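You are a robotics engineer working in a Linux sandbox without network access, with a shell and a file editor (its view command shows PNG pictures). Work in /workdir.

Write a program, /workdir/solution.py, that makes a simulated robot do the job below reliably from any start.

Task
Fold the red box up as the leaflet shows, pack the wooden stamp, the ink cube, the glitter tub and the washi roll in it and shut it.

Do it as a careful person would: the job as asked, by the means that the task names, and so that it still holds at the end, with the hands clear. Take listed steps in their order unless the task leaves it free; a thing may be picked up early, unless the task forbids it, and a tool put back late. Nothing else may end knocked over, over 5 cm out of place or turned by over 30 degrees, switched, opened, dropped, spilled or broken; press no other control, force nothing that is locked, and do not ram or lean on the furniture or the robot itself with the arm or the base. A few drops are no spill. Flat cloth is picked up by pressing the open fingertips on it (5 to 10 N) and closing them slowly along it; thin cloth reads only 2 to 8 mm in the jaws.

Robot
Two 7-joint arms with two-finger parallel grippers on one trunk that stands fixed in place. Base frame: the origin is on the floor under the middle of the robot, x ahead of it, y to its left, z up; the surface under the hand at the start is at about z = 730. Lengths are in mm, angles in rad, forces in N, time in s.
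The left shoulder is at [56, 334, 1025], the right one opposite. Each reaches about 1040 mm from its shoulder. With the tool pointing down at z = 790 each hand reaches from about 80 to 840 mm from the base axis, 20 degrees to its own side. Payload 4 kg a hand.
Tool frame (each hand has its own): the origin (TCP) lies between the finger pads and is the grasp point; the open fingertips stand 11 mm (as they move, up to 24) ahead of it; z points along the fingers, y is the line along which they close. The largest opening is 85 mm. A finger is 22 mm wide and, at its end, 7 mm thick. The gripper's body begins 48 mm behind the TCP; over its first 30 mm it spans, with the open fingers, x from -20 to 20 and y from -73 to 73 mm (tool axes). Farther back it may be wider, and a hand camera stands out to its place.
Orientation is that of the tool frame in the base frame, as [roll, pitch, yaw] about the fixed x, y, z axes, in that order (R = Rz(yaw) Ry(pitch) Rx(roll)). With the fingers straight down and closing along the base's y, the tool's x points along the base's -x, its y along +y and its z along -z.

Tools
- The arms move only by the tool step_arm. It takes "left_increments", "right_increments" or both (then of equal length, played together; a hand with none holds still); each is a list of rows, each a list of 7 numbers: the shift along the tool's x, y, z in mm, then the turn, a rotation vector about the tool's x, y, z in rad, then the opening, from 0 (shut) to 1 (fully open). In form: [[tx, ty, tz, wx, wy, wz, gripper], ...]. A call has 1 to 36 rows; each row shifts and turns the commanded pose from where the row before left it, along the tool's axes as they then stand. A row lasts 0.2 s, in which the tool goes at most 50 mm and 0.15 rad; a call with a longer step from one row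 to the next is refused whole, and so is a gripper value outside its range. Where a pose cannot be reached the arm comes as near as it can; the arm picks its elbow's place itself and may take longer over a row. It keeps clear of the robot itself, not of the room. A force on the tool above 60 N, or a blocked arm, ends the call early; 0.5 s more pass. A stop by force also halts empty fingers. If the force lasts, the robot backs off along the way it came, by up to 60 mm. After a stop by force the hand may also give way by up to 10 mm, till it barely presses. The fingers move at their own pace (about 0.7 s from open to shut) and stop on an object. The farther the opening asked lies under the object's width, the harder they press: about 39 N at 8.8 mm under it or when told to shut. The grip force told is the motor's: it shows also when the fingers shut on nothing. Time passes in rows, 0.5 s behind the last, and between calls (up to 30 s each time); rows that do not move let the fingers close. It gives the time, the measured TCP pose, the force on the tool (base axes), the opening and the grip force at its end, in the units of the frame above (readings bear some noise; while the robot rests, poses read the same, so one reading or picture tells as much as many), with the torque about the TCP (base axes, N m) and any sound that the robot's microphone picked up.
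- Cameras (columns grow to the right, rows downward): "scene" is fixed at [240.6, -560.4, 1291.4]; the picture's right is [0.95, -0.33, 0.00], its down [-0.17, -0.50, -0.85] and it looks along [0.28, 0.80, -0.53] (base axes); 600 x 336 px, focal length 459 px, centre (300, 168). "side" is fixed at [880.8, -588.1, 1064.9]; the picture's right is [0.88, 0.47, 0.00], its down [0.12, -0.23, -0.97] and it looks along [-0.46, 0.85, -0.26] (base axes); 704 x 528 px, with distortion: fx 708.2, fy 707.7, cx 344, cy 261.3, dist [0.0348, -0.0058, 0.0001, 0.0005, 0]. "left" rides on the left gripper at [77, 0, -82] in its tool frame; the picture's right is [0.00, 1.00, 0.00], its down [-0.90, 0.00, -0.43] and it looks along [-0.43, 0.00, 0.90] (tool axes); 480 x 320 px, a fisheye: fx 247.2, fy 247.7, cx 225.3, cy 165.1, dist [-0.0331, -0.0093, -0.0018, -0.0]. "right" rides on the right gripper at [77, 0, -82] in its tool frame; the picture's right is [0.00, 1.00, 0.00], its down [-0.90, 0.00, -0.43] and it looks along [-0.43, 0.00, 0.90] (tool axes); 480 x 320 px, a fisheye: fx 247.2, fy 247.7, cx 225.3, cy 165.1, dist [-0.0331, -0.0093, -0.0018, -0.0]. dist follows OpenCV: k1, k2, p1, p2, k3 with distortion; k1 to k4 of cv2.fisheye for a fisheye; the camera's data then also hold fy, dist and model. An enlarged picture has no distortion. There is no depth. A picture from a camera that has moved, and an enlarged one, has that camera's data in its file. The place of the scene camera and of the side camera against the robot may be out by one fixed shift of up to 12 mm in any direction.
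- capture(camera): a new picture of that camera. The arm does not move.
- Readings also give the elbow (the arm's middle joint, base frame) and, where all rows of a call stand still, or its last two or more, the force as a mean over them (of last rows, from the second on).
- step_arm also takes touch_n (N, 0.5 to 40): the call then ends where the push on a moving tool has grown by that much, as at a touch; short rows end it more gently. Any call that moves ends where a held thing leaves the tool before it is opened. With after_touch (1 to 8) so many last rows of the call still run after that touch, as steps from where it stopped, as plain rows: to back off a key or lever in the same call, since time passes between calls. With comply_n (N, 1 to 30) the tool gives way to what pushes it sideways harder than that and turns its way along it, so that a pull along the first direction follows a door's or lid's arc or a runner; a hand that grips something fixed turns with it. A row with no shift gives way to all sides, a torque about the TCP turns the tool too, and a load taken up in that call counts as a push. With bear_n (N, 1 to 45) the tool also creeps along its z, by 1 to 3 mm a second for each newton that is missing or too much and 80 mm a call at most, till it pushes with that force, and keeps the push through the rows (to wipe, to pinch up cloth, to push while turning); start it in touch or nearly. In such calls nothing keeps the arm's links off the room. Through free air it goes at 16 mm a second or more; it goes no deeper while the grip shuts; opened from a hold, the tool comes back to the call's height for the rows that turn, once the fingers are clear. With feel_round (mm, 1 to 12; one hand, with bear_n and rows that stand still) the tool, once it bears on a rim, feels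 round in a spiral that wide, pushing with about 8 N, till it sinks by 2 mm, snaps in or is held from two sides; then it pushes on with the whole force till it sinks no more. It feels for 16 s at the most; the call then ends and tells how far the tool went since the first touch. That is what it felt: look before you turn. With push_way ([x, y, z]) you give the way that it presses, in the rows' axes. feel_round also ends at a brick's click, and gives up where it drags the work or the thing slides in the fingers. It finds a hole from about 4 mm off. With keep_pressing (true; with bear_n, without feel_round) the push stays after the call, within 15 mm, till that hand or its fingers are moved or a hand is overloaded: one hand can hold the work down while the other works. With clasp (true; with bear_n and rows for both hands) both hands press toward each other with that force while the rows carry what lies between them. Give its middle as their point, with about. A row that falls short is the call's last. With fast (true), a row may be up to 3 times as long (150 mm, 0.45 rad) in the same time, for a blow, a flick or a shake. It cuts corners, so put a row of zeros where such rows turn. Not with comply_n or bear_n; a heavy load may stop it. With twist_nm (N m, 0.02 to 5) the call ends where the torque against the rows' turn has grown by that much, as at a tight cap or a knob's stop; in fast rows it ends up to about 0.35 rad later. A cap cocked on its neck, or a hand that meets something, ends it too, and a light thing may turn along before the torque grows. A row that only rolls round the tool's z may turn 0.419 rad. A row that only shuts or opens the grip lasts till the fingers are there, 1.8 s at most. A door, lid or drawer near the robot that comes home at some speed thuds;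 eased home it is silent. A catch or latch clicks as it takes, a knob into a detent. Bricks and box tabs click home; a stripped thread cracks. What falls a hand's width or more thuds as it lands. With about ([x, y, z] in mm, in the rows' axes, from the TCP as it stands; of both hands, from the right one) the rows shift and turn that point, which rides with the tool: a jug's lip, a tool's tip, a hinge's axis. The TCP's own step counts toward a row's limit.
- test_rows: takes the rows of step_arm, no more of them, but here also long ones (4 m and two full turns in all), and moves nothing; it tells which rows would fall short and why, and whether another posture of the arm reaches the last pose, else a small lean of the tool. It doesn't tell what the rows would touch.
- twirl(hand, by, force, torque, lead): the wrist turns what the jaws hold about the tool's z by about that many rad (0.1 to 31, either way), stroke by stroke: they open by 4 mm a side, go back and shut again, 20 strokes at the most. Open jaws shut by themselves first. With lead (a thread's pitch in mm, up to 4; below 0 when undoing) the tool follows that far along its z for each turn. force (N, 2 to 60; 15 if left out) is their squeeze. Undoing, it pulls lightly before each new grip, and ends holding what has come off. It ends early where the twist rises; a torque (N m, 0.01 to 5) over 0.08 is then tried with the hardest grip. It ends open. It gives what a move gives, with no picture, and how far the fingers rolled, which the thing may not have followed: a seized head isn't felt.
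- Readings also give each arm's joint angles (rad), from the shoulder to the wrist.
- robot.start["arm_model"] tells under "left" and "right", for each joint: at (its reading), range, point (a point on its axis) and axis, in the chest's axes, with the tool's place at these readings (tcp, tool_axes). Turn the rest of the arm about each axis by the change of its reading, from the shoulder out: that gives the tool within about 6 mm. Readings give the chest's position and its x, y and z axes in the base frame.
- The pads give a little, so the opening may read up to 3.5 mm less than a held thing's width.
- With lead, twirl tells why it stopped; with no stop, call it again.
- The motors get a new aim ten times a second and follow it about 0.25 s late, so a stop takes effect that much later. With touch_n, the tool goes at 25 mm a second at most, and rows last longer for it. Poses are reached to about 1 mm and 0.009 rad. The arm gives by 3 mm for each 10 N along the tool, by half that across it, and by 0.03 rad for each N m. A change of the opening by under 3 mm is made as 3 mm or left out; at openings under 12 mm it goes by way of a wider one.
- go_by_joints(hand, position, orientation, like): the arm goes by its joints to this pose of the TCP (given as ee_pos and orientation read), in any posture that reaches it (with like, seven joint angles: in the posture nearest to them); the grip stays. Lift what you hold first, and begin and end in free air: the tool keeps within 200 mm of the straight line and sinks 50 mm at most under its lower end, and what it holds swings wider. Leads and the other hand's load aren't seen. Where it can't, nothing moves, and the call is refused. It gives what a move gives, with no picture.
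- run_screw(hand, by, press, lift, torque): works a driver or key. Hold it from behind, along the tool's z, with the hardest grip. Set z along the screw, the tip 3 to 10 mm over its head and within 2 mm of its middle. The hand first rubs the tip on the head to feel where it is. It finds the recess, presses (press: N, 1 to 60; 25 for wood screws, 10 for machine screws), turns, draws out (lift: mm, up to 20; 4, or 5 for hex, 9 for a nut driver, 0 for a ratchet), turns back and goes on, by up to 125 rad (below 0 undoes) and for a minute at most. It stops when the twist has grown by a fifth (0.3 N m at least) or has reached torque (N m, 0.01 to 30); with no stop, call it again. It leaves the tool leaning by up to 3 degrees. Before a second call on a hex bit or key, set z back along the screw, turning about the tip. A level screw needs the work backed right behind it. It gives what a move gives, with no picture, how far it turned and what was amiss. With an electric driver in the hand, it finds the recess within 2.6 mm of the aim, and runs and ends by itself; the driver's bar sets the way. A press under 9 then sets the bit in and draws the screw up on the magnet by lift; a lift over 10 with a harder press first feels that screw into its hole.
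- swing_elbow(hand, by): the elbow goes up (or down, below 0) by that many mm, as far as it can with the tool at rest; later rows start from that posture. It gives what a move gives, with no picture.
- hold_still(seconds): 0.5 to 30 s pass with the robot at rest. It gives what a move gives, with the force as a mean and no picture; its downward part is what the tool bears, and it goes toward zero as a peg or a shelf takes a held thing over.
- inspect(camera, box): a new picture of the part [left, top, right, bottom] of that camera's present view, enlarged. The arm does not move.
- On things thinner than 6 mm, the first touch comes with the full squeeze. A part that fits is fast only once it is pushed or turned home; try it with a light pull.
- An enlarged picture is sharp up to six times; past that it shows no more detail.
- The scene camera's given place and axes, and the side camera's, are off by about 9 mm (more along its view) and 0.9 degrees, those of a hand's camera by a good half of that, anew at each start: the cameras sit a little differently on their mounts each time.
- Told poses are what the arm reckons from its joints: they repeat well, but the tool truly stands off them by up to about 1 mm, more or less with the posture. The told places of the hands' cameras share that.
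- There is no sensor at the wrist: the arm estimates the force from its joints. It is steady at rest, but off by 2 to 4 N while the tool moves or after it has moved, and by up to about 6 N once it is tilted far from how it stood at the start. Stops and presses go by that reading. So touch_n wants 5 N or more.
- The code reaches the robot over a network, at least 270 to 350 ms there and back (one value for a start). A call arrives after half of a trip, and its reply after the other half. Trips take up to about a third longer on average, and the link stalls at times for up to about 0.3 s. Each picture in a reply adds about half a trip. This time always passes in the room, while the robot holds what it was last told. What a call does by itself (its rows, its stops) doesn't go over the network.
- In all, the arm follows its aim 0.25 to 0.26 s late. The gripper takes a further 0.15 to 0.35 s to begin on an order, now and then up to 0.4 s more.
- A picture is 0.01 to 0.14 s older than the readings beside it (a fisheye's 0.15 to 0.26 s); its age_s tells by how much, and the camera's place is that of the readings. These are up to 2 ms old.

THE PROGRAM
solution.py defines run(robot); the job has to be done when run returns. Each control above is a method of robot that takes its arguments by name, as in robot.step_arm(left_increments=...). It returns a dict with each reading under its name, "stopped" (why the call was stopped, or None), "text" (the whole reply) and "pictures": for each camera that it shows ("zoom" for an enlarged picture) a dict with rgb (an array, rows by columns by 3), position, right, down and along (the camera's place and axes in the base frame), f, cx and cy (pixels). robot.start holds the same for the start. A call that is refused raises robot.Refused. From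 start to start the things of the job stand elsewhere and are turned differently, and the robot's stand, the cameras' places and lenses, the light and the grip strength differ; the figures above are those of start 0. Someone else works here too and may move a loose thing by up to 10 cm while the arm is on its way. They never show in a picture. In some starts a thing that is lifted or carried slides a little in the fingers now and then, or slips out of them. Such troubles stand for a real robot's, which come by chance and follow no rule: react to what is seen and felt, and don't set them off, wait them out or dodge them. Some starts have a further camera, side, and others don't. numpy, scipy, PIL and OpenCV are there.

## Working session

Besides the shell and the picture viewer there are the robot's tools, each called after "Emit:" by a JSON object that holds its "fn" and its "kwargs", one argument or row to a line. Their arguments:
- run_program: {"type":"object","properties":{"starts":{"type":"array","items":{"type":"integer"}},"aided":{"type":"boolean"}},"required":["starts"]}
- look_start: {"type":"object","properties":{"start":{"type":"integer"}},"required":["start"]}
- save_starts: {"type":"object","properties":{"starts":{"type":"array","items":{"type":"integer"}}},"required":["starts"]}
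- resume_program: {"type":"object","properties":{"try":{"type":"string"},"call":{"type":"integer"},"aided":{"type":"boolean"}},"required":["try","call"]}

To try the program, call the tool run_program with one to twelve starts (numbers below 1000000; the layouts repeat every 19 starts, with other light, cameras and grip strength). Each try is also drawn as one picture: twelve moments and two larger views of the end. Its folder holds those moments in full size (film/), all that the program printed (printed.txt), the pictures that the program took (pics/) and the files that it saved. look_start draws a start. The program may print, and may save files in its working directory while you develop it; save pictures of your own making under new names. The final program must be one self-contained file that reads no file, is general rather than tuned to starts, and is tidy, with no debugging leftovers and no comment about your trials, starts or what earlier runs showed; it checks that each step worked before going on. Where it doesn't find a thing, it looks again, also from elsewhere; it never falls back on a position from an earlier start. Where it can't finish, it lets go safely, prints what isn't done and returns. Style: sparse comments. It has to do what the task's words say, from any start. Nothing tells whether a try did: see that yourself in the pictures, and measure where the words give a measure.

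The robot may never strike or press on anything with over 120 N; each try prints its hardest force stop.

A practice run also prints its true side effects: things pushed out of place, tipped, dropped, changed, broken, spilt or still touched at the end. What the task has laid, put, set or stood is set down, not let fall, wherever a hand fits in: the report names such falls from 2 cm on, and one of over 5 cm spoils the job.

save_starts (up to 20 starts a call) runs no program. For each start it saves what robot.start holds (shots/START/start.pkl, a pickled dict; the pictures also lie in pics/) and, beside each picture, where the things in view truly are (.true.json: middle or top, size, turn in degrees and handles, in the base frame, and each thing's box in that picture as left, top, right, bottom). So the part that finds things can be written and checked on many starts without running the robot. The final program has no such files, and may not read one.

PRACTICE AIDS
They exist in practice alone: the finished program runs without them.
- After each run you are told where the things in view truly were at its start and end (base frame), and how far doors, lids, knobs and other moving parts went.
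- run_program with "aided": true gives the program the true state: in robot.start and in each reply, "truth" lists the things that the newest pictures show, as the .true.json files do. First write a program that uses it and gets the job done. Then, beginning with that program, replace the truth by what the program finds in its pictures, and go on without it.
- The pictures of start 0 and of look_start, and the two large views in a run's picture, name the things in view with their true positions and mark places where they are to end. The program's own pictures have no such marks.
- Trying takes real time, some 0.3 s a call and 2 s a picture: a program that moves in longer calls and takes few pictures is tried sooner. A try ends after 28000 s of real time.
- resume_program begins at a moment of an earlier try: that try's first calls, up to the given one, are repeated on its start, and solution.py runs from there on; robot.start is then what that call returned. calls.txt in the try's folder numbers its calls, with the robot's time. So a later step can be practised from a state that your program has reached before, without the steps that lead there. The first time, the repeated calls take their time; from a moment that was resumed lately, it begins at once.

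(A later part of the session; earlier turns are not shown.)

```bash
cd /workdir && cat src/c_job.py
```

```text
# ---------------------------------------------------------------- the job

FRONT, BACK = HANDS
AWAY, TOWARD, ACROSS = (-1, 0), (1, 0), (0, -1)
POSTURES = {
    'far': [0.03, 0.67, -0.75, 1.5, 0.47, 1.17, -0.85],
    'near': [0.06, 0.49, -0.7, 1.75, 0.36, 1.03, 2.25],
    'fork': [0.05, 0.7, 0.3, 1.98, -1.13, 1.12, 1.06],
    'lid': [0.6, 0.6, 0.7, 1.75, -0.7, 1.0, 0.2],
    'middle': [0.4, 0.65, 0.1, 1.7, -0.3, 0.9, 0.1],
    'brace': [0.3, 0.7, 0.0, 1.7, -0.3, 0.9, -1.6],
}
CAMERA = {FRONT: AWAY, BACK: TOWARD}
FINGER_ROOM = [(155, 0), (-155, 0), (140, 215), (-140, 215), (-45, -220), (-45, -270), (0, 330)]
FOOTPRINT = [(-3, 130, 124), (-140, 83, 35), (195, 115, 48), (200, 76, 91)]
SLOTS = [(33, 32), (-33, 32), (33, -27), (-33, -27)]


def drag_path(start, goal, direct):
    """Poses of the blank, turned about its middle on the way, or at a pivot nearer to the robot."""
    a, b = start.at(0, 55, 0), goal.at(0, 55, 0)
    turn = wrap(goal.yaw - start.yaw)
    pivot = b - vec(min(60, abs(turn)), 0, 0)
    keys = [(a, 0), (b, 1)] if direct else [(a, 0), (pivot, 0), (pivot, 1), (b, 1)]
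    path = [start]
    for (p, s), (q, t) in zip(keys, keys[1:]):
        n = int(np.linalg.norm(q - p) / 20 + abs(turn * (t - s)) / 6) + 1
        for k in np.arange(1, n + 1) / n:
            yaw = start.yaw + turn * (s + (t - s) * k)
            path.append(Frame(*(p + (q - p) * k - Frame(0, 0, yaw).way(0, 55, 0))[:2], yaw))
    return path


def drag_leg(path, hand, y, side, nearest):
    """Places and bearings of a hand that presses on the blank, as far along the path as it can go."""
    leg, first = [], path[0].at(0, y, 0)
    for before, frame in zip(path[:1] + path, path):
        turned, p = frame.yaw - path[0].yaw, frame.at(0, y, 0)
        # Friction turns the blank only about a point far from the fingers, and they slip as it does.
        if abs(turned) > 45 or np.linalg.norm(p - before.at(0, y, 0)) < 2.6 * abs(frame.yaw - before.yaw):
            break
        p, bearing = first + 1.06 * (p - first), path[0].yaw + side + 1.3 * turned
        camera = p + 100 * vec(cos(bearing), sin(bearing), 0)
        if (not 310 < stretch(hand, p) < 685 or p[0] < nearest or camera[0] > 705 or camera[1] > 430
                or not 12 < twist_of(hand, p, bearing) < 330):
            break
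        leg.append((p, bearing))
    return leg


def drag_plan(start, goal, nearest):
    """The whole path, and the hand and leg that go farthest along it."""
    for direct in (True, False) if abs(wrap(goal.yaw - start.yaw)) < 60 else (False,):
        path, plans = drag_path(start, goal, direct), []
        for hand, y, side in itertools.product(HANDS, (272, -147, 0), (90, -90, 70, 110, -70, -110)):
            leg = drag_leg(path, hand, y, side, nearest)
            plans.append((len(leg) - 0.5 * (y == 0) - 0.6 * (abs(side) != 90), -stretch(hand, start.at(0, y, 0)), hand, leg))
        hand, leg = max(plans, key=lambda plan: plan[:2])[2:]
        if len(leg) >= min(len(path), 5):
            break
    if len(leg) < 2:
        raise Trouble('the blank lies out of reach')
    return path, hand, leg


def gap_to_blank(frame, points):
    p = frame.local(points)[..., :2]
    return np.min([np.linalg.norm(np.maximum(abs(p - [0, y]) - half, 0), axis=-1) for y, *half in FOOTPRINT], axis=0)


def room(path, points):
    """Distance of points from all that the blank sweeps and from where the fingers will work."""
    gaps = [gap_to_blank(frame, points) for frame in path] + [gap_to_blank(path[-1], points) - 14]
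    gaps += [np.linalg.norm(path[-1].local(points)[..., :2] - spot, axis=-1) - 24 for spot in FINGER_ROOM]
    return np.min(gaps, axis=0)


class Job:
    def __init__(self, robot):
        self.rig, self.eyes = Rig(robot), Eyes(robot)
        self.box = self.bench = self.nearest = None
        self.folds = dict.fromkeys(PANELS, 0.0)
        self.things, self.packed = {}, {}

    # ------------------------------------------------------------ looking

    def locate(self, *hands):
        views = [self.eyes.snap(h) for h in hands or HANDS]
        self.box = self.eyes.track(views, self.box, self.folds)
        return views

    def rest(self, hand):
        tip = vec(380, SIDE[hand] * 330, TABLE + 260)
        if np.linalg.norm(self.rig.goal[hand][0] - tip) > 5:
            self.rig.rise(hand, 200)
            self.rig.station(hand, tip, 20)

    def survey(self):
        rig = self.rig
        for h, y in zip(HANDS, (250, -170)):
            rig.rise(h, 200)
            rig.station(h, vec(530, y, TABLE + 260), 30)
        views = [self.eyes.snap(h) for h in HANDS]
        self.things.update(self.eyes.things(views))
        return views

    def find_all(self):
        views = self.eyes.first + self.survey()
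        self.things = {**self.eyes.things(views), **self.things}
        self.box = self.eyes.find_blank(views)
        self.bench = Frame(np.clip(self.box.x - 5, 460, 500), -45, 180)
        self.nearest = self.box.at(0, 55, 0)[0] - 110

    # ------------------------------------------------------------ loose things

    def grasp_for(self, name, hand, near=None):
        """Twist, lean and width of the grasp that is in reach and leaves the fingers most room."""
        thing, (a, b, _) = self.things[name], KINDS[name]
        if name in ROUND:
            choices = [(twist, a) for twist in range(15, 350, 15)]
        else:
            choices = [(twist_of(hand, thing.origin, thing.yaw + 90 * k), (b, a)[k % 2]) for k in range(4)]
        beyond, rated = max(0, stretch(hand, thing.origin) - 690), []
        for twist, width in choices:
            twist = np.clip(twist, 8, 348)
            bearing = heading(hand, thing.origin, twist)
            lean = np.clip(beyond / 6.2 / (cos(twist) + 1e-6), -18, 18) * (abs(cos(twist)) > 0.3)
            fingers = [Frame(thing.x, thing.y, bearing).at(0, s * (width / 2 + 20), 0) for s in (1, -1)]
            gaps = [np.linalg.norm(f - t.origin) - 42 for n, t in self.things.items() if n != name for f in fingers]
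            ahead = thing.x + max(50 * abs(sin(bearing)), 70 * cos(bearing))
            cost = (0.05 * abs(twist - 45) + abs(lean) + 5 * (beyond - 6.2 * lean * cos(twist))
                    + 5 * max(0, 8 - min(gaps, default=8)) + 0.7 * max(0, ahead - max(690, thing.x))
                    + (0 if near is None else 2 * abs(twist - near)))
            rated.append((cost, twist, lean, width))
        return min(rated)[1:]

    def pick(self, name, hand):
        rig = self.rig
        self.rest(HANDS[hand == 'left'])
        rig.rise(hand, 200)
        twist, lean, width = self.grasp_for(name, hand)
        spot = self.things[name].origin
        start = spot + (vec(56, SIDE[hand] * 334, TABLE) - spot) * max(0, 1 - 600 / stretch(hand, spot))
        rig.station(hand, start + UP * 200, twist)

        def above(height):
            spot = self.things[name].origin
            turn = upright(heading(hand, spot, twist), lean)
            return spot + UP * 8 - turn.apply([0, 0, height]), turn, min(85, width + 28)
        for height in (90, 35):
            rig.move({hand: [above(height)]})
            self.things.update(self.eyes.things([self.eyes.snap(hand)]))
            twist, lean, width = self.grasp_for(name, hand, twist)
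        rig.move({hand: [above(28), above(0)]}, step=10)
        rig.go(hand, above(0)[0], opening=width - 5)
        rig.wait(0.5)
        self.note('gripped', name[:3], hand[0], twist, lean, width, rig.width(hand), rig.reply[hand + '_grip_force'])  #DEV
        rig.laden = True
        rig.by(hand, UP * 35, step=10)
        return twist, lean

    def set_down(self, hand, spot, play):
        rig = self.rig
        rig.go(hand, spot + UP * 16, step=12)
        rig.go(hand, spot + UP * 6, step=3)
        self.note('down', rig.width(hand), rig.give(hand))  #DEV
        rig.laden = False
        rig.go(hand, rig.tip(hand), opening=min(85, rig.width(hand) + play))
        rig.wait(0.5)
        rig.by(hand, rig.goal[hand][1].apply([0, 0, -25]), step=8)
        rig.by(hand, rig.goal[hand][1].apply([0, 0, -85]))

    def parking_for(self, name, path):
        thing = self.things[name].origin
        grid = np.stack(np.meshgrid(np.arange(self.bench.x - 70, 661, 15), np.arange(-520, 361, 15), TABLE), -1)
        grid = grid.reshape(-1, 3)
        for other, t in self.things.items():
            if other != name:
                grid = grid[np.linalg.norm(grid - t.origin, axis=1) > 85]
        options = [(np.linalg.norm(p - thing) + 3 * max(0, max(stretch(h, p), stretch(h, thing)) - 670), h, p)
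                   for h in HANDS for p in grid[room(path, grid) > 50] if max(stretch(h, p) + 90, stretch(h, thing)) < 780]
        # With no room on the left, the left hand puts it where the right hand can take it on.
        options += [(1000 + np.linalg.norm(p - self.box.at(0, 190, 0)), 'left', p)
                    for p in grid if max(stretch(h, p) for h in HANDS) < 660 < stretch('right', thing)]
        if not options:
            raise Trouble(f'there is no free place for the {name}')
        return min(options, key=lambda option: option[0])[1:]

    def clear_way(self):
        for _ in range(10):
            path = drag_plan(self.box, self.bench, self.nearest)[0]
            names = [n for n, t in self.things.items() if room(path, t.origin) < np.mean(KINDS[n][:2]) / 2 + 9]
            if not names:
                return
            name = min(names, key=lambda n: self.things[n].y)
            hand, spot = self.parking_for(name, path)
            self.note('park', name, hand, self.things[name].origin, spot)  #DEV
            twist, lean = self.pick(name, hand)
            level = np.clip(twist, 25, 335)
            self.rig.carry(hand, [spot + UP * 43], (twist, level), lean)
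            self.set_down(hand, spot, 24)
            self.things[name] = Frame(*spot[:2], heading(hand, spot, level))
            self.things.update(self.eyes.things([self.eyes.snap(hand)]))
        raise Trouble('the table could not be cleared')

    def pack(self):
        rig = self.rig
        for name, slot in zip(sorted(KINDS, key=lambda n: self.things[n].y), SLOTS):
            hand = min(HANDS, key=lambda h: stretch(h, self.things[name].origin))
            twist, lean = self.pick(name, hand)
            box = self.box
            here, stops = box.local(rig.tip(hand)), []
            if here[1] > 80:
                stops = [box.at(min(here[0], -180), here[1], 43), box.at(-180, 40, 43)]
                here = vec(-180, 40)
            stops += [box.at(*np.clip(here[:2], -135, 135), 72), box.at(*slot, 72)]
            across = min((twist_of(hand, stops[-1], box.yaw + a) for a in (90, 270)), key=lambda t: abs(t - twist))
            rig.carry(hand, stops, (twist, across), lean)
            self.locate(hand)
            self.set_down(hand, self.box.at(*slot, CARD), 10)
            self.packed[name] = self.things.pop(name)
            self.locate(hand)

    # ------------------------------------------------------------ laying the blank

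    def drag(self):
        rig = self.rig
        path, hand, leg = drag_plan(self.box, self.bench, self.nearest)
        self.rest(HANDS[hand == 'left'])
        rig.rise(hand, 200)
        spot, bearing = leg[0]
        rig.station(hand, spot + UP * 200, twist_of(hand, spot, bearing))
        rig.go(hand, spot + UP * 130, opening=85)
        seen = self.box
        self.locate()
        if np.linalg.norm(self.box.origin - seen.origin) > 8 or abs(wrap(self.box.yaw - seen.yaw)) > 2:
            return
        end = path[len(leg) - 1]
        self.note('drag', hand[0], seen.local(spot)[1], wrap(bearing - seen.yaw), vec(end.x, end.y, end.yaw))  #DEV
        leg.append((leg[-1][0] + 4 * unit(leg[-1][0] - leg[-2][0]), leg[-1][1]))
        rig.move({hand: [(spot + UP * z, upright(bearing), 85) for z in (40, 8)]}, step=20)
        rig.go(hand, spot - UP * 7, step=4)
        rig.move({hand: [(p - UP * 7, upright(b), 85) for p, b in leg]}, step=14)
        rig.ease(hand, 185)
        self.box = end
        self.locate()

    def lay_blank(self):
        for tries in range(16):
            self.clear_way()
            slack = 1 + tries / 10
            if (np.linalg.norm(self.box.origin - self.bench.origin) < 10 * slack
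                    and abs(wrap(self.box.yaw - self.bench.yaw)) < 2.5 * slack):
                return
            self.drag()
        raise Trouble('the blank could not be laid straight')

    def calibrate(self):
        rig, views = self.rig, []
        for twists in ((310, 310), (215, 195), (45, 45)):
            for h, y, twist in zip(HANDS, (-90, 200), twists):
                rig.rise(h, 200)
                rig.station(h, self.box.at(0, y, 200), twist)
            views += [self.eyes.snap(h) for h in HANDS]
        rig.swing(FRONT, self.box.at(-60, -100, 180), self.box.tool(AWAY), POSTURES['far'])
        rig.swing(BACK, self.box.at(80, 120, 180), self.box.tool(TOWARD), POSTURES['near'])
        rig.move({FRONT: [(self.box.at(-60, -60, 120), self.box.tool(AWAY), 0)],
                  BACK: [(self.box.at(148, 100, 120), self.box.tool(TOWARD), 0)]})
        views += [self.eyes.snap(h) for h in HANDS]
        self.box = self.eyes.calibrate(views, self.box, self.folds)

    # ------------------------------------------------------------ folding

    def edgewise(self, turn, out):
        return abs(turn.apply([1, 0, 0]) @ self.box.way(*out, 0)) > 0.7

    def pry(self, hand, edge, out, turn, length, angle):
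        """Lifts a flat panel by its cut edge; returns the hinge as felt.

        One corner of the fingers raises the edge by friction, then the other corner rolls in under it.
        """
        rig = self.rig
        half, wide = (11, 7.5) if self.edgewise(turn, out) else (7.5, 11)
        for squeeze in (8, 10, 7, 12):
            rim, way = self.box.at(*edge, 0), self.box.way(*out, 0)
            along = self.box.way(0, SIDE[hand], 0) if out[0] else self.box.way(-1, 0, 0)

            def pose(point, a=0):
                under = np.interp(a, [3, 11], [0, 2.4])
                roll = np.arcsin(under / wide) * np.interp(a, [40, 65], [1, 0])
                yaw = np.radians(np.interp(a, [11, 15, 40, 65], [7, -4, -4, 0]))
                lean = np.radians(np.interp(a, [15, 27, 40, 65], [0, 10, 10, 0]))
                tilt = (Rot.from_rotvec(np.cross(way, along) * yaw) * Rot.from_rotvec(np.cross(UP, way) * lean)
                        * Rot.from_rotvec(np.cross(along, UP) * roll))
                return point + tilt.apply(way * half - UP * under), tilt * turn, 0
            start = rim + way * 10
            rig.move({hand: [pose(start + UP * 60), pose(start + UP * 5)]})
            depth = squeeze + 1
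            rig.move({hand: [pose(start - UP), pose(rim - UP - way * depth)]}, step=5)
            for _ in range(3):
                missing = squeeze - rig.give(hand) @ way
                if missing < 0.7:
                    break
                depth += max(2, missing * 1.4)
                rig.move({hand: [pose(rim - UP - way * depth)]}, step=4)
            hinge = rim + way * (rig.give(hand) @ way - depth - 1 - length)
            radius = length - squeeze

            def arc(angles):
                rig.move({hand: [pose(hinge + way * radius * cos(a)
                                      + UP * (radius * sin(a) + np.interp(a, [0, 15, 90], [-1, 1, 2])), a)
                                 for a in angles]})
            arc([2, 4, 6, 8, 10, 11.5, 13, 15, 18, 21, 24])
            self.note('pry', (hinge - rim) @ way + length, rig.give(hand) @ way)  #DEV
            self.peek()  #DEV
            if rig.give(hand) @ way > 2.5:
                arc(np.linspace(30, angle, int(angle / 6) - 4))
                return hinge
            rig.by(hand, way * 20 + UP * 5)
            rig.by(hand, UP * 60)
            self.locate()
        raise Trouble('a panel could not be lifted')

    def crease(self, hand, edge, out, turn, length, angle, leaning=None):
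        """Folds a panel past upright, since the card springs back."""
        rig = self.rig
        half, wide = (11, 11) if self.edgewise(turn, out) else (7.5, 13)
        centre = self.pry(hand, edge, out, turn, length, 85)
        way, scale = self.box.way(*out, 0), length / 48
        centre = centre + way * half
        rig.move({hand: [(centre + scale * r * (way * cos(a) + UP * sin(a)), turn, 0)
                         for a, r in ((70, 42), (55, 43), (40, 46), (30, 58))]})
        turn = turn if leaning is None else leaning

        def pushing(a):
            if a < 90:
                shift = way * (wide - half + length * cos(a)) + UP * max(3, length * sin(a) - 10)
            else:
                shift = way * (length - 10) * cos(a) + UP * (1.3 + (length - 10) * sin(a))
            return centre + shift, turn, 0
        rig.move({hand: [(centre + way * (length + 14) + UP * 8 * scale, turn, 0)]
                  + [pushing(a) for a in np.linspace(25, angle, 14)]})
        self.peek()  #DEV
        rig.wait(10)
        rig.move({hand: [pushing(a) for a in np.linspace(angle, 55, 9)] + [(centre + way * 35 + UP * 90, turn, 0)]})

    def fold_sides(self):
        rig = self.rig
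        for s, (worker, holder) in ((1, (BACK, FRONT)), (-1, (FRONT, BACK))):
            box = self.box
            turn, leaning = box.tool(CAMERA[worker]), box.tool(CAMERA[holder], -s * 12)
            rig.move({worker: [(box.at(s * 148, 0, 90), turn, 0)], holder: [(box.at(-s * 38, 0, 90), leaning, 0)]})
            self.locate()
            rig.press(holder, self.box.at(-s * 37, 0, 0), leaning, 19)
            self.crease(worker, (s * 129.5, 0), (s, 0), turn, 48, 146)
            rig.ease(holder, 60)
            self.folds['side', s] = 84
            self.locate()

    def fold_ears(self):
        rig = self.rig
        rig.move({FRONT: [(self.box.at(-60, -100, 120), rig.goal[FRONT][1], 0)],
                  BACK: [(self.box.at(100, 110, 120), rig.goal[BACK][1], 0)]})
        for end, (worker, holder), angle in ((1, (BACK, FRONT), 153), (-1, (FRONT, BACK), 150)):
            turn, leaning = self.box.tool(CAMERA[worker], 0, end * 8), self.box.tool(CAMERA[holder], 0, -end * 20)
            rig.move({worker: [(self.box.at(100, end * 110, 90), turn, 0)],
                      holder: [(self.box.at(0, -end * 28, 90), leaning, 0)]})
            rig.press(holder, self.box.at(0, -end * 28, 0), leaning, 14)
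            self.locate()
            for s in (1, -1):
                def pushing(a, z=14):
                    gap = 1.3 + 12 * abs(cos(a)) + 12 * abs(sin(a))
                    return self.box.at(s * (86 - 38 * sin(a) + gap * cos(a)),
                                       end * (68 + 38 * cos(a) + gap * sin(a)), z), turn, 0
                rig.move({worker: [pushing(-15, 90)] + [pushing(a) for a in np.r_[-15:70:7, 70:angle:7j]]})
                self.peek()  #DEV
                rig.wait(10)
                rig.move({worker: [pushing(a) for a in np.linspace(angle, 45, 8)] + [pushing(45, 90)]})
                self.folds['back ear' if end > 0 else 'front ear', s] = 88
                self.locate()
            rig.ease(holder, 60)

    def fold_front(self):
        """Stands the front wall up, rolls the inner wall over the ears and clicks its tabs home."""
        rig, box, x = self.rig, self.box, -45
        turn, leaning = box.tool(AWAY), box.tool(TOWARD, 0, 24)
        rig.move({FRONT: [(box.at(0, -186, 90), turn, 0)], BACK: [(box.at(0, 42, 90), leaning, 0)]})
        self.locate()
        rig.press(BACK, self.box.at(0, 39, 0), leaning, 19)
        centre = self.pry(FRONT, (0, -172), (0, -1), turn, 49, 135)
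        rig.wait(1)
        way = self.box.way(0, -1, 0)
        rig.move({FRONT: [(centre + way * (7.5 + r * cos(a)) + UP * r * sin(a), turn, 0)
                          for a, r in ((120, 42), (100, 44), (80, 48), (60, 58), (50, 85))]})
        rig.go(FRONT, self.box.at(x, -170, 150), opening=32)
        self.folds.update({('wall top', 0): 6, ('inner wall', 0): 70})
        self.locate()
        box = self.box

        def fork(y, z, lean, opening=32):
            return box.at(x, y + cos(lean) * opening / 2, z + sin(lean) * opening / 2), box.tool(AWAY, 0, -lean), opening

        def arc(a):
            return fork(-71.5 - 44 * cos(a) - 1.3 * sin(a), max(6, 1.3 + 44 * sin(a) - 1.3 * cos(a)),
                        np.interp(a, [0, 50, 90], [45, 40, 15]))
        rig.swing(FRONT, *fork(-175, 130, 45)[:2], POSTURES['fork'])
        rig.move({FRONT: [fork(-178, 50, 45), fork(-178, 7, 45)]})
        rig.move({FRONT: [fork(-125, 6, 45)]}, step=10)
        self.peek()  #DEV
        rig.move({FRONT: [arc(a) for a in np.linspace(5, 90, 12)] + [fork(-72.3, 28, 0), fork(-72.3, 20, 0, 18)]}, step=6)
        self.peek()  #DEV
        rig.go(FRONT, box.at(x, -67, 20), turn, 0, step=4)
        rig.wait(1)
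        self.note('pinch', rig.width(FRONT), box.local(rig.tip(FRONT)), rig.clicks)  #DEV
        rig.ease(BACK, 60)
        box = self.box = Frame(*box.at(0, box.local(rig.tip(FRONT))[1] + 68.3, 0)[:2], box.yaw)
        rig.move({BACK: [(box.at(*p), leaning, 0) for p in ((40, 20, 80), (60, -68, 80), (60, -68, 62))]})
        rig.grip(FRONT, 14)
        rig.go(FRONT, box.at(x, -68, 9), step=5)
        rig.grip(FRONT, 9.5)
        rig.go(BACK, box.at(60, -66, 36), step=4)
        rig.grip(FRONT, 8)
        self.peek()  #DEV
        rig.wait(3)
        self.note('lock', rig.width(FRONT), rig.clicks)  #DEV
        rig.ease(BACK, 30)
        rig.by(BACK, box.way(0, 150, 40))
        rig.grip(FRONT, 35)
        rig.by(FRONT, UP * 140)
        rig.grip(FRONT, 0)
        self.folds.update({key: 89.5 for key in PANELS if key[0] in TRAY})
        self.locate()
        if rig.clicks < 2:
            raise Trouble('the tabs of the front wall did not click home')

    def fold_back(self):
        """Pins the back wall to the table and rocks the tray up against it."""
        rig, box = self.rig, self.box
        turn, leaning = box.tool(AWAY, 0, -15), box.tool(AWAY, 0, 40)
        rig.go(BACK, box.at(0, 230, 150))
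        rig.swing(BACK, box.at(0, 140, 150), box.tool(AWAY, 0, 20), POSTURES['lid'])
        rig.swing(FRONT, box.at(0, -95, 150), turn, POSTURES['middle'])
        self.locate()
        rig.go(BACK, self.box.at(0, 104, 70), leaning)
        rig.press(BACK, self.box.at(0, 104, 0), leaning, 22)
        self.locate()
        box = self.box

        def pushing(a, squeeze=6, z=12):
            y, u = squeeze - 144.3, z - 1.3
            return box.at(0, 71.5 + y * cos(a) + u * sin(a) - np.interp(a, [60, 90], [7.2, 3]),
                          u * cos(a) - y * sin(a) - 0.6), turn, 0
        rig.move({FRONT: [pushing(0, -12, 70), pushing(0, -12)]})
        rig.move({FRONT: [pushing(0)]}, step=5)
        rig.move({FRONT: [pushing(a) for a in np.r_[2.5:20:2.5, 20:89:17j]]}, step=8)
        self.peek()  #DEV
        rig.wait(2)
        rig.move({FRONT: [pushing(a) for a in np.linspace(89, 42, 10)] + [pushing(42, -8), pushing(42, -30)]}, step=10)
        rig.go(FRONT, box.at(0, -110, 190))
        rig.ease(BACK)
        rig.move({BACK: [(box.at(0, y, z), box.tool(AWAY, 0, lean), 0)
                         for y, z, lean in ((106, 25, 15), (112, 60, 5), (120, 90, 0))]}, step=12)
        rig.move({BACK: [(box.at(0, y, z), box.tool(AWAY), 0) for y, z in ((120, 200), (300, 200), (330, 130))]})
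        rig.go(FRONT, box.at(0, 60, 190))
        self.folds.update({('back wall', 0): 39, ('floor', 0): 39})
        self.locate()

    def fold_lid(self):
        rig = self.rig
        turn, leaning = self.box.tool(AWAY), self.box.tool(AWAY, 0, -30)
        rig.move({FRONT: [(self.box.at(0, 110, 150), leaning, 0), (self.box.at(0, 150, 80), leaning, 0)]})
        rig.go(FRONT, self.box.at(0, 165, 12), step=12)
        rig.press(FRONT, self.box.at(0, 165, 0), leaning, 22)
        for key, edge, out, angle, stays in ((('wing', 1), (114.5, 215), (1, 0), 157, 92),
                                             (('wing', -1), (-114.5, 215), (-1, 0), 157, 92),
                                             (('flap', 0), (0, 291), (0, 1), 123, 71)):
            across = (self.box.local(rig.tip(BACK))[0], edge[0] + 18 * out[0])
            rig.move({BACK: [(self.box.at(x, 270, 110), turn, 0) for x in across]})
            self.locate()
            self.crease(BACK, edge, out, turn, 38, angle, self.box.tool(AWAY, 0, 12 * out[1]))
            self.folds[key] = stays
        rig.go(BACK, self.box.at(0, 330, 120), turn)
        self.locate()
        box = self.box
        rig.ease(FRONT)
        rig.move({FRONT: [(box.at(0, 66 + 99 * cos(a), 6 + 99 * sin(a)), leaning, 0) for a in np.linspace(10, 85, 10)]
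                  + [(box.at(0, y, z), box.tool(AWAY, 0, lean), 0)
                     for y, z, lean in ((10, 90, -10), (0, 60, -5), (0, 6, 0))]}, step=8)
        rig.by(FRONT, UP * 150)
        self.folds['floor', 0] = 0
        self.locate()

    def shut_lid(self):
        """One hand braces the tray and tucks the flap in; the other brings the lid over."""
        rig = self.rig
        self.rest(FRONT)
        self.rest(BACK)
        rig.swing(BACK, self.box.at(0, 330, 220), self.box.tool(AWAY), POSTURES['lid'])
        rig.swing(FRONT, self.box.at(0, -78, 160), self.box.tool(ACROSS, 0, -8), POSTURES['brace'])
        rig.move({FRONT: [(self.box.at(0, -30, 140), self.box.tool(ACROSS, 0, -8), 50)],
                  BACK: [(self.box.at(0, 330, 120), self.box.tool(AWAY), 0)]})
        self.locate()
        box = self.box
        pushing, spanning = box.tool(AWAY, 0, 35), box.tool(AWAY, 0, 30)

        def edge(y, z, lean):
            return box.at(0, y - 11 * cos(lean), z - 11 * sin(lean)), box.tool(ACROSS, 0, -lean), 50

        def on_lid(a, r=72):
            return box.at(0, 71.5 - r * sin(a) + 9 * cos(a), 49.3 + r * cos(a) + 6 * sin(a)), pushing, 0

        def span(a, opening=85):
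            y = max(0, 71.5 - 77 * sin(a))
            z = 49.3 + ((71.5 - y) * cos(a) + 1.3) / sin(a)
            return box.at(0, y + opening / 2 * cos(30), z - opening / 2 * sin(30)), spanning, opening
        rig.move({FRONT: [edge(-67, 100, 18), edge(-67, 61, 18)]})
        rig.move({FRONT: [edge(-67, 42, 18)]}, step=5)
        rig.go(BACK, box.at(0, 310, 15), pushing)
        rig.move({BACK: [(box.at(0, *p), pushing, 0) for p in ((200, 20), (135, 15), (110, 25), (80, 35))]}, step=12)
        self.peek()  #DEV
        rig.move({BACK: [on_lid(10, 30), on_lid(20), on_lid(35), on_lid(48)]}, step=10)
        rig.move({BACK: [span(50, opening) for opening in np.linspace(14, 85, 12)] + [span(a) for a in (54, 58, 61)]})
        self.peek()  #DEV
        rig.move({FRONT: [edge(-67, 56, 18), edge(-85, 64, 14)]}, step=5)
        rig.move({BACK: [span(a) for a in (64, 66, 68)]})
        rig.move({FRONT: [edge(y, z, 12) for y, z in ((-76, 64), (-70, 59.5), (-64, 56.5), (-58, 55))]}, step=3)
        self.peek()  #DEV
        rig.move({BACK: [span(a) for a in (70, 72, 74, 76, 77)]})
        rig.move({FRONT: [edge(-64, 55, 12)], BACK: [span(78), span(81)]}, step=3)
        rig.move({FRONT: [edge(-100, 70, 12)]})
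        rig.by(BACK, box.way(0, 12, 5), step=5)
        rig.by(BACK, box.way(0, 10, 60))
        self.folds.update({('back wall', 0): 87, ('lid', 0): 83, ('flap', 0): 93})
        self.locate()
        box = self.box
        rig.move({BACK: [(box.at(0, -40, z), box.tool(AWAY, 0, 15), 0) for z in (130, 85)], FRONT: [edge(-170, 120, 0)]})
        rig.go(BACK, box.at(0, -44, 50), step=4)
        rig.wait(5)
        rig.ease(BACK, 100)
        rig.go(BACK, box.at(-40, 150, 170), box.tool(AWAY))
        self.folds.update({('lid', 0): 93, ('flap', 0): 86})
        self.locate()

    def work(self):
        for step in (self.find_all, self.lay_blank, self.calibrate, self.fold_sides, self.fold_ears, self.fold_front,
                     self.fold_back, self.fold_lid, self.pack, self.shut_lid):
            self.note('==', step.__name__)  #DEV
            step()


def run(robot):
    job = Job(robot)
    try:
        job.work()
    except (Trouble, robot.Refused) as trouble:
        print('Not done:', trouble)
    finally:  #DEV
        job.dump()  #DEV
```

```bash
cd /workdir && cat src/b_stub.py src/d_dev.py ev.py logs.py mont.py dry.py exp/p2.py; echo ------; cat v/t3.py v/t6.py v/t7.py v/t8.py; ls runs
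```

```text
KINDS = {'wooden stamp': (36, 46, 21), 'ink cube': (34, 34, 19), 'glitter tub': (40, 40, 22), 'washi roll': (42, 42, 20)}
ROUND = ('glitter tub', 'washi roll')
TRAY = ('side', 'front ear', 'back ear', 'front wall', 'wall top', 'inner wall')
PANELS = [(n, 0) for n in ('floor', 'front wall', 'wall top', 'inner wall', 'back wall', 'lid', 'flap')] + [(n, s) for n in ('side', 'front ear', 'back ear', 'wing') for s in (1, -1)]
LOG=[];JOB=[]
def truebox(T,tipped=False):
    P=[];W=[]
    M={'':(0,0),' lid flap':(0,272.4),' inner wall':(0,-150.2),' lid':(0,186.3),' wall top':(0,-123),' front wall':(0,-95.4),' back wall':(0,95.6)}
    for n,v in M.items():
        t=T.get('red box'+n)
        if t and t['centre'][2]<732.5: P.append(v);W.append(t['centre'][:2])
    if not P: return None
    P=np.array(P)@[1,1j];W=np.array(W)@[1,1j]
    r=np.sum((W-W.mean())*np.conj(P-P.mean())) if np.ptp(P.imag)>170 or 'red box' not in T else np.exp(1j*np.radians(T['red box']['yaw']))
    if not abs(r): return None
    r/=abs(r);o=W.mean()-r*P.mean()
    return Frame(o.real,o.imag,np.degrees(np.angle(r)))
class Eyes:
    def __init__(s,robot):
        s.robot=robot;s.first=[{t['name']:t for t in robot.start['truth']}]
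    def snap(s,h):
        r=s.robot.capture(camera=h);T={t['name']:t for t in r['truth']};j=JOB[0]
        LOG.append(dict(cam=h,pic={k:v for k,v in r['pictures'][h].items() if k!='rgb'},png=cv2.imencode('.png',r['pictures'][h]['rgb'])[1],truth=T,folds=dict(j.folds),step=j.step,clock=j.rig.reply['clock'],open=j.rig.width(h),poses={k:(j.rig.reply[k+'_ee_pos'],j.rig.reply[k+'_orientation'],j.rig.width(k)) for k in HANDS},keys=list(r)))
        j.tell(T);return T
    def merge(s,views): return {k:v for T in views for k,v in T.items()}
    def things(s,views): return {n:Frame(*t['centre'][:2],t['yaw']) for n,t in s.merge(views).items() if n in KINDS and n not in JOB[0].packed}
    def track(s,views,box,folds): return truebox(s.merge(views)) or box
    def find_blank(s,views): return truebox(s.merge(views))
    calibrate=track


import pickle
np.set_printoptions(precision=1,suppress=True)
SHORT={'left front ear':'Lfe','right front ear':'Rfe','left back ear':'Lbe','right back ear':'Rbe','front wall':'FW','inner wall':'IW','wall top':'WT','back wall':'BW','left lid wing':'Lw','right lid wing':'Rw','lid flap':'flap','lid':'lid','left side':'Ls','right side':'Rs'}
_init=Job.__init__
def _i(s,robot):
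    JOB[:]=[s];s.step='';s.old={};s.oldbox=None;_init(s,robot)
def _note(s,*a):
    if a[0]=='==': s.step=a[1];print('\n==',a[1],'t=%.0f'%s.rig.reply['clock'],end=' ')
    else: print('|',*['%.1f'%v if isinstance(v,float) else str(np.round(v).astype(int).tolist()).replace(' ','') if isinstance(v,np.ndarray) else v for v in a],end=' ')
def _tell(s,T):
    now={SHORT[n[8:]]:round(t['now']) for n,t in T.items() if 'now' in t and n[8:] in SHORT}
    ch=[f'{n}={v}' for n,v in now.items() if abs(v-s.old.get(n,0))>1];s.old.update({n:v for n,v in now.items() if abs(v-s.old.get(n,0))>1})
    b=T.get('red box')
    if b:
        p=vec(*b['centre'][:2],b['yaw']%360)
        if s.oldbox is None or abs(p-s.oldbox).max()>3.5: s.oldbox=p;ch.append('box(%d,%d,%d)'%tuple(p))
    if ch: print(*ch,end=' ')
def _peek(s):
    if 'truth' in s.rig.robot.start: s.tell({t['name']:t for h in HANDS for t in s.rig.robot.capture(camera=h)['truth']})
def _dump(s):
    print('\nend t=%.0f'%s.rig.reply['clock']);pickle.dump(LOG,open('log.pkl','wb'))
Job.__init__=_i;Job.note=_note;Job.tell=_tell;Job.peek=_peek;Job.dump=_dump
_call=Rig.call
def _c(s,name,**a):
    why=_call(s,name,**a)
    ex=[l for l in s.reply['text'].split('\n') if l and not l.startswith(('stops so far','clock','left_','right_','chest','left joints','right joints'))]
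    if ex and not ('left the tool' in ex[0] and not s.laden): print('!'+' / '.join(ex)[:160],end=' ')
    return why
Rig.call=_c
import pickle,glob,time
exec(open('src/a_rig.py').read());exec(open('src/b_eyes.py').read())
from logs import load_log
from mont import mont
np.set_printoptions(precision=1,suppress=True,linewidth=200)
NAMES=['044_start0','044_start11','046_start9','046_start14','046_start17','046_start6','046_start15','046_start18']
def view(e):
    r={}
    for h,(p,o,w) in e['poses'].items(): r.update({h+'_ee_pos':p,h+'_orientation':o,h+'_grip_width':w})
    return View(dict(e['pic'],rgb=e['rgb']),e['cam'],r)
def truebox(T):
    P=[];W=[]
    M={'':(0,0),' lid flap':(0,272.4),' inner wall':(0,-150.2),' lid':(0,186.3),' wall top':(0,-123),' front wall':(0,-95.4),' back wall':(0,95.6)}
    for n,v in M.items():
        t=T.get('red box'+n)
        if t and t['centre'][2]<732.5: P.append(v);W.append(t['centre'][:2])
    if not P: return None
    P=np.array(P)@[1,1j];W=np.array(W)@[1,1j]
    r=np.sum((W-W.mean())*np.conj(P-P.mean())) if np.ptp(P.imag)>170 or 'red box' not in T else np.exp(1j*np.radians(T['red box']['yaw']))
    if not abs(r): return None
    r/=abs(r);o=W.mean()-r*P.mean()
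    return Frame(o.real,o.imag,np.degrees(np.angle(r)))
def merge(es): return {k:v for e in es for k,v in e['truth'].items()}
TN={('side',1):'right side',('side',-1):'left side',('front ear',1):'right front ear',('front ear',-1):'left front ear',('back ear',1):'right back ear',('back ear',-1):'left back ear',('wing',1):'right lid wing',('wing',-1):'left lid wing',('flap',0):'lid flap'}
def truefolds(T): return {k:T['red box '+TN.get(k,k[0])]['now'] for k in PANELS if 'red box '+TN.get(k,k[0]) in T}
FLAT=dict.fromkeys(PANELS,0.);ZERO={h:np.zeros(6) for h in HANDS}
def draw(fit,k,s=2):
    v=fit.views[k];im=cv2.resize(np.uint8(v.rgb)[:,:,::-1],None,fx=s,fy=s,interpolation=cv2.INTER_CUBIC)
    index,local,px,ac=v.rim_in_sight(fit.box,fit.folds,fit.mounts[v.hand])
    if len(index):
        sh,ok=v.edges(px,ac,3)
        for p,o,d in zip(px,ok,sh): cv2.circle(im,tuple(np.int32(p*s*16-8)),16,(0,255,0) if o and abs(d)<1 else (0,255,255) if o else (255,0,0),-1,cv2.LINE_AA,4)
    return im
def calib(L):
    es=[e for e in L if e['step']=='calibrate'];b=truebox(merge(es))
    return Fit([view(e) for e in es],b,FLAT,ZERO,{},(14,10,6,4,3,3),True),b
def groups(L):
    G=[]
    for i,e in enumerate(L):
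        e['i']=i
        if G and G[-1][-1]['clock']==e['clock'] and G[-1][-1]['cam']!=e['cam']: G[-1].append(e)
        else: G.append([e])
    return G
AB=lambda k:''.join(w[0] for w in k[0].split()).upper()+{1:'+',-1:'-',0:''}[k[1]] if k[0] not in('flap','floor') else k[0]
def tablehue(v,m,old=None):
    f,seen=v.level(hues(v.rgb),m,np.arange(330.,690,8),np.arange(-480.,400,8),0)
    f=f[seen];f=f[(f[:,0]<.5)&(f[:,1]<-.1)]
    return np.r_[np.median(f[:,:2],0),0] if len(f)>300 else old
def startviews(k):
    S=pickle.load(open(f'shots/{k}/start.pkl','rb'));import json;T={}
    for f in glob.glob(f'shots/{k}/pics/*.true.json'):
        d=json.load(open(f))
        for t in d if isinstance(d,list) else d['things']: T[t['name']]=t
    return [View(S['pictures'][h],h,S) for h in HANDS],T
import pickle,cv2,numpy as np,glob
def load_log(n):
    L=pickle.load(open(glob.glob(f'runs/{n}*/log.pkl')[0],'rb'))
    for e in L: e['rgb']=cv2.imdecode(e['png'],1)
    return L
import cv2,numpy as np,sys
def mont(files,cols,out,scale=1.0):
    ims=[cv2.imread(f) if isinstance(f,str) else f for f in files]
    h=max(i.shape[0] for i in ims);w=max(i.shape[1] for i in ims)
    rows=(len(ims)+cols-1)//cols
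    M=np.zeros((rows*h,cols*w,3),np.uint8)
    for k,i in enumerate(ims):
        M[k//cols*h:k//cols*h+i.shape[0],k%cols*w:k%cols*w+i.shape[1]]=i
    if scale!=1: M=cv2.resize(M,None,fx=scale,fy=scale,interpolation=cv2.INTER_AREA if scale<1 else cv2.INTER_CUBIC)
    cv2.imwrite(out,M)
if __name__=='__main__':
    mont(sys.argv[4:],int(sys.argv[2]),sys.argv[1],float(sys.argv[3]))
import sys,json
from mock import *
src=open('solution.py').read();G={};exec(src,G)
class M(Mock):
    def __init__(s,k):
        super().__init__(k);s.T={}
        import glob
        for f in glob.glob(f'shots/{k}/pics/*.true.json'):
            d=json.load(open(f))
            for t in d if isinstance(d,list) else d['things']: s.T[t['name']]=t
        s.T.setdefault('washi roll',dict(name='washi roll',centre=[600,300,740],yaw=0));s.start['truth']=list(s.T.values())
E_=G['Eyes']
E_.snap=lambda s,h:{}
E_.track=E_.calibrate=lambda s,v,b,f:b
G['Job'].peek=lambda s:None;G['Job'].dump=lambda s:None
G['Rig'].give=lambda s,h:s.pg
def pry(f):
    def g(s,hand,edge,out,*a):
        s.rig.pg=s.box.way(*out,0)*7;tip=s.rig.tip;s.rig.tip=lambda h:tip(h)+s.box.way(*out,0)*9
        r=f(s,hand,edge,out,*a);del s.rig.tip;return r
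    return g
G['Job'].pry=pry(G['Job'].pry);G['Rig'].pg=np.zeros(3);G['Rig'].clicks=property(lambda s:2,lambda s,v:None)
def note(s,*a):
    if a[0]=='==':
        t=r.st
        if s.step in SHOW and s.step!='find_all': print(f"  {s.step}: hand {t['hand']} arms {t['arm']:.0f} y {t['ymin']:.0f}..{t['ymax']:.0f} xmax {t['xmax']:.0f} lim {t['lim']:.2f} q6 {t['q6']:.2f} q4 {t['q4']:.2f} err {t['err']:.1f} t {r.t:.0f}")
        r.reset();s.step=a[1]
        if a[1] not in DO+['end']: raise Skip
    elif a[0]=='park': print(' P',a[1][:3],a[2][0],end=',')
    elif a[0]=='drag': j.dragged=j.box;print(' d',a[1],*np.round(a[2:4]).astype(int),a[4][2].round().astype(int),end=',')
_ease=G['Rig'].ease
rng=np.random.default_rng(int(sys.argv[3]) if len(sys.argv)>3 else 0)
def track(s,v,b,f):
    if getattr(j,'dragged',None) is not None and b is not j.dragged:
        o=j.dragged;j.dragged=None;t=abs(b.yaw-o.yaw);d=np.linalg.norm(b.origin-o.origin)
        return G['Frame'](*(b.origin[:2]+rng.normal(size=2)*(3+.03*d+.15*t)+[3,0]),b.yaw+rng.normal()*(.6+.12*t))
    return b
E_.track=track
class Skip(Exception): pass
G['Job'].note=note
DO=SHOW=sys.argv[2].split(',') if len(sys.argv)>2 else ['find_all','lay_blank','calibrate','fold_sides','fold_ears','fold_front','fold_back','fold_lid','pack','shut_lid']
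for k in eval(sys.argv[1]):
    print(k,end=' ');r=M(k);j=G['Job'](r)
    try:
        for n in DO: j.note('==',n);getattr(j,n)()
    except G['Trouble'] as e: print('TROUBLE',e)
    j.note('==','end')

def run(robot):
    j=Job(robot);rig=j.rig;hand='right'
    T={t['name']:t for h in HANDS for t in robot.capture(camera=h)['truth']}
    j.box=truebox(T)
    turn=j.box.tool((0,1))
    rig.go(BACK,j.box.at(0,300,110),turn)
    j.crease(BACK,(0,290),(0,1),turn,37,123)
    j.locate();print(rig.reply['right_joint angles'])
------
import sys
exec(open('ev.py').read())
for n in sys.argv[1:]:
    L=load_log(n);f,b=calib(L);mounts=f.mounts;box=f.box;folds=dict(FLAT);nom=dict(FLAT);ims=[]
    for g in groups(L):
        if g[0]['step'] in ('find_all','lay_blank','calibrate'): continue
        new={**FLAT,**g[0]['folds']}
        if new['wall top',0]==35: new['wall top',0]=6;new['inner wall',0]=70
        for k in new:
            if new[k]!=nom[k]: folds[k]=new[k]
        nom=new
        loose={k:4 for k in PANELS if folds[k] and k!=('floor',0)}
        if folds['floor',0]: loose['floor',0]=4
        t=time.time();f=Fit([view(e) for e in g],box,folds,mounts,loose);box=f.box;folds=f.folds
        T=merge(g);tb=truebox(T);tf=truefolds(T)
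        print(g[0]['i'],g[0]['step'][-5:],''.join(e['cam'][0] for e in g),vec(*(box.origin-tb.origin)[:2],wrap(box.yaw-tb.yaw)) if tb else '-','%d/%d'%(len(f.found),len(f.sought)),*['%s%+.0f'%(AB(k),folds[k]-v) for k,v in tf.items() if abs(folds[k]-v)>1.5])
        ims+=[draw(f,k,1) for k in range(len(g))]
    pickle.dump(ims,open('v/ims.pkl','wb'))
import sys
exec(open('ev.py').read())
M=pickle.load(open('v/mounts.pkl','rb'));R=[];gain=float(sys.argv[1])
def do(tag,v,E,T):
    S=list(E.sightings(v,KINDS));m=E.mounts[v.hand];e=v.eye(m)
    for k in KINDS:
        t=T.get(k)
        if t and t['centre'][2]>748: continue
        C=[]
        for n,sc,pl,st in S:
            if n!=k: continue
            err=np.hypot(pl.x-t['centre'][0],pl.y-t['centre'][1]) if t else 999
            C.append((tag,k,sc,err,wrap(pl.yaw-t['yaw'],180 if k[1]=='o' else 90) if t and k not in ROUND else 0,np.linalg.norm(pl.origin-e),pl.x,pl.y))
        true=[c for c in C if c[3]<20];best=max([c[2] for c in true],default=0);R.extend(c for c in C if c[3]>=50 or c[3]>=20 and c[2]>best)
        if t:
            c=vec(t['centre']);P=c+np.array([[0,0,0],[25,0,0],[-25,0,0],[0,25,0],[0,-25,0]])
            full=v.shows(v.project(P,m)).all() and not v.hidden(P,m).any() and np.hypot(*(c-e)[:2])<1.2*(e[2]-730)
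            if full or best>.4: R.append(max(true,key=lambda c:c[2]) if true else (tag,k,0,0,0,np.linalg.norm(c-e),*c[:2]))
if gain==1:
  for k in range(19):
    V,T=startviews(k);E=Eyes(None)
    for v in V: do(f's{k}{v.hand[0]}',v,E,T)
for n in NAMES if gain==1 else ['044_start0','046_start18','046_start14','046_start9']:
    L=load_log(n);E=Eyes(None);E.mounts=M[n]
    for i,e in enumerate(L):
        if gain>1 and e['cam']=='left': continue
        e['rgb']=(e['rgb']*gain).clip(0,255)
        if e['step'] in('find_all','lay_blank','pack') or e['step']=='calibrate' and i%3==0: do(f'{n}:{i}',view(e),E,e['truth'])
pickle.dump(R,open(f'v/R{gain}.pkl','wb'))
import pickle,numpy as np
R=pickle.load(open('v/R%s.pkl'%__import__('sys').argv[1],'rb'));np.set_printoptions(precision=2,suppress=True,linewidth=200)
for k in ['wooden stamp','ink cube','glitter tub','washi roll']:
    T=[r for r in R if r[1]==k and r[3]<20];F=[r for r in R if r[1]==k and r[3]>=20]
    print(k,len(T),'true pct',np.percentile([r[2] for r in T],[2,5,10,25,50,90]))
    for lo,hi in((0,260),(260,380),(380,999)):
        A=np.array([r[2:6] for r in T if r[0][0]!='s' and lo<r[5]<hi and r[2]>.45])
        if len(A): print('  d',lo,len(A),'err',np.percentile(A[:,1],[50,90,100]),'yaw',np.percentile(abs(A[:,2]),[50,90,100]))
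    print('  low',[(r[0],round(float(r[2]),2),int(r[5])) for r in sorted(T,key=lambda r:r[2])[:8]])
    print('  false',[(r[0],round(float(r[2]),2),int(r[3]),int(r[6]),int(r[7])) for r in sorted(F,key=lambda r:-r[2])[:6]])
import sys
exec(open('ev.py').read())
M=pickle.load(open('v/mounts.pkl','rb'));ims=[];C={}
for a in sys.argv[1:]:
    if a[0]=='s':
        V,T=startviews(int(a[1:-1]));v=V[a[-1]=='r'];m=np.zeros(6);ref=tablehue(v,m)
    else:
        n,i=a.split(':');L=C.setdefault(n,None) or load_log(n);C[n]=L;e=L[int(i)];v=view(e);m=M[n][v.hand];T=e['truth'];ref=None
        for e2 in L[:int(i)+1][::-1]:
            if e2['cam']==v.hand and ref is None: ref=tablehue(view(e2),m)
    lk=likeness(hues(v.rgb)-ref)
    im=np.uint8((lk[...,:4]@np.array([[0,120,255],[255,120,120],[0,255,255],[0,200,0]])+lk[...,4:]*40).clip(0,255));src=np.uint8(v.rgb)[:,:,::-1].copy()
    for n_,sc,pl,d in sightings(v,m,ref,KINDS):
        if sc>.25:
            p=v.project(pl.origin+UP*20,m).astype(int);cv2.circle(src,tuple(p),2,(255,0,0),-1);cv2.putText(src,'%s%.2f'%(n_[:2],sc),tuple(p+[8,12]),0,.35,(255,255,0))
    cv2.putText(src,a,(2,12),0,.45,(0,255,0));ims+=[src,im]
mont(ims,4,'v/m.png',.85)
002_start0
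003_start0
004_start0
005_start2
006_start2
007_start2
008_start0
009_start2
010_start2
011_start2
012_start2
013_start2
014_start2
015_start2
016_start2
017_start2
018_start2
019_start2
020_start2
021_start2
022_start2
023_start2
024_start2
025_start2
026_start2
027_start2
028_start2
029_start2
030_start2
031_start2
032_start2
033_start2
034_start2
035_start2
036_start0
036_start11
036_start9
037_start0
037_start11
037_start9
038_start0
039_start0
040_start0
041_start0
042_start0
043_start0
043_start2
043_start3
043_start5
043_start9
044_start0
044_start11
044_start9
045_start9
046_start14
046_start15
046_start17
046_start18
046_start6
046_start9
047_start9
048_start9
```

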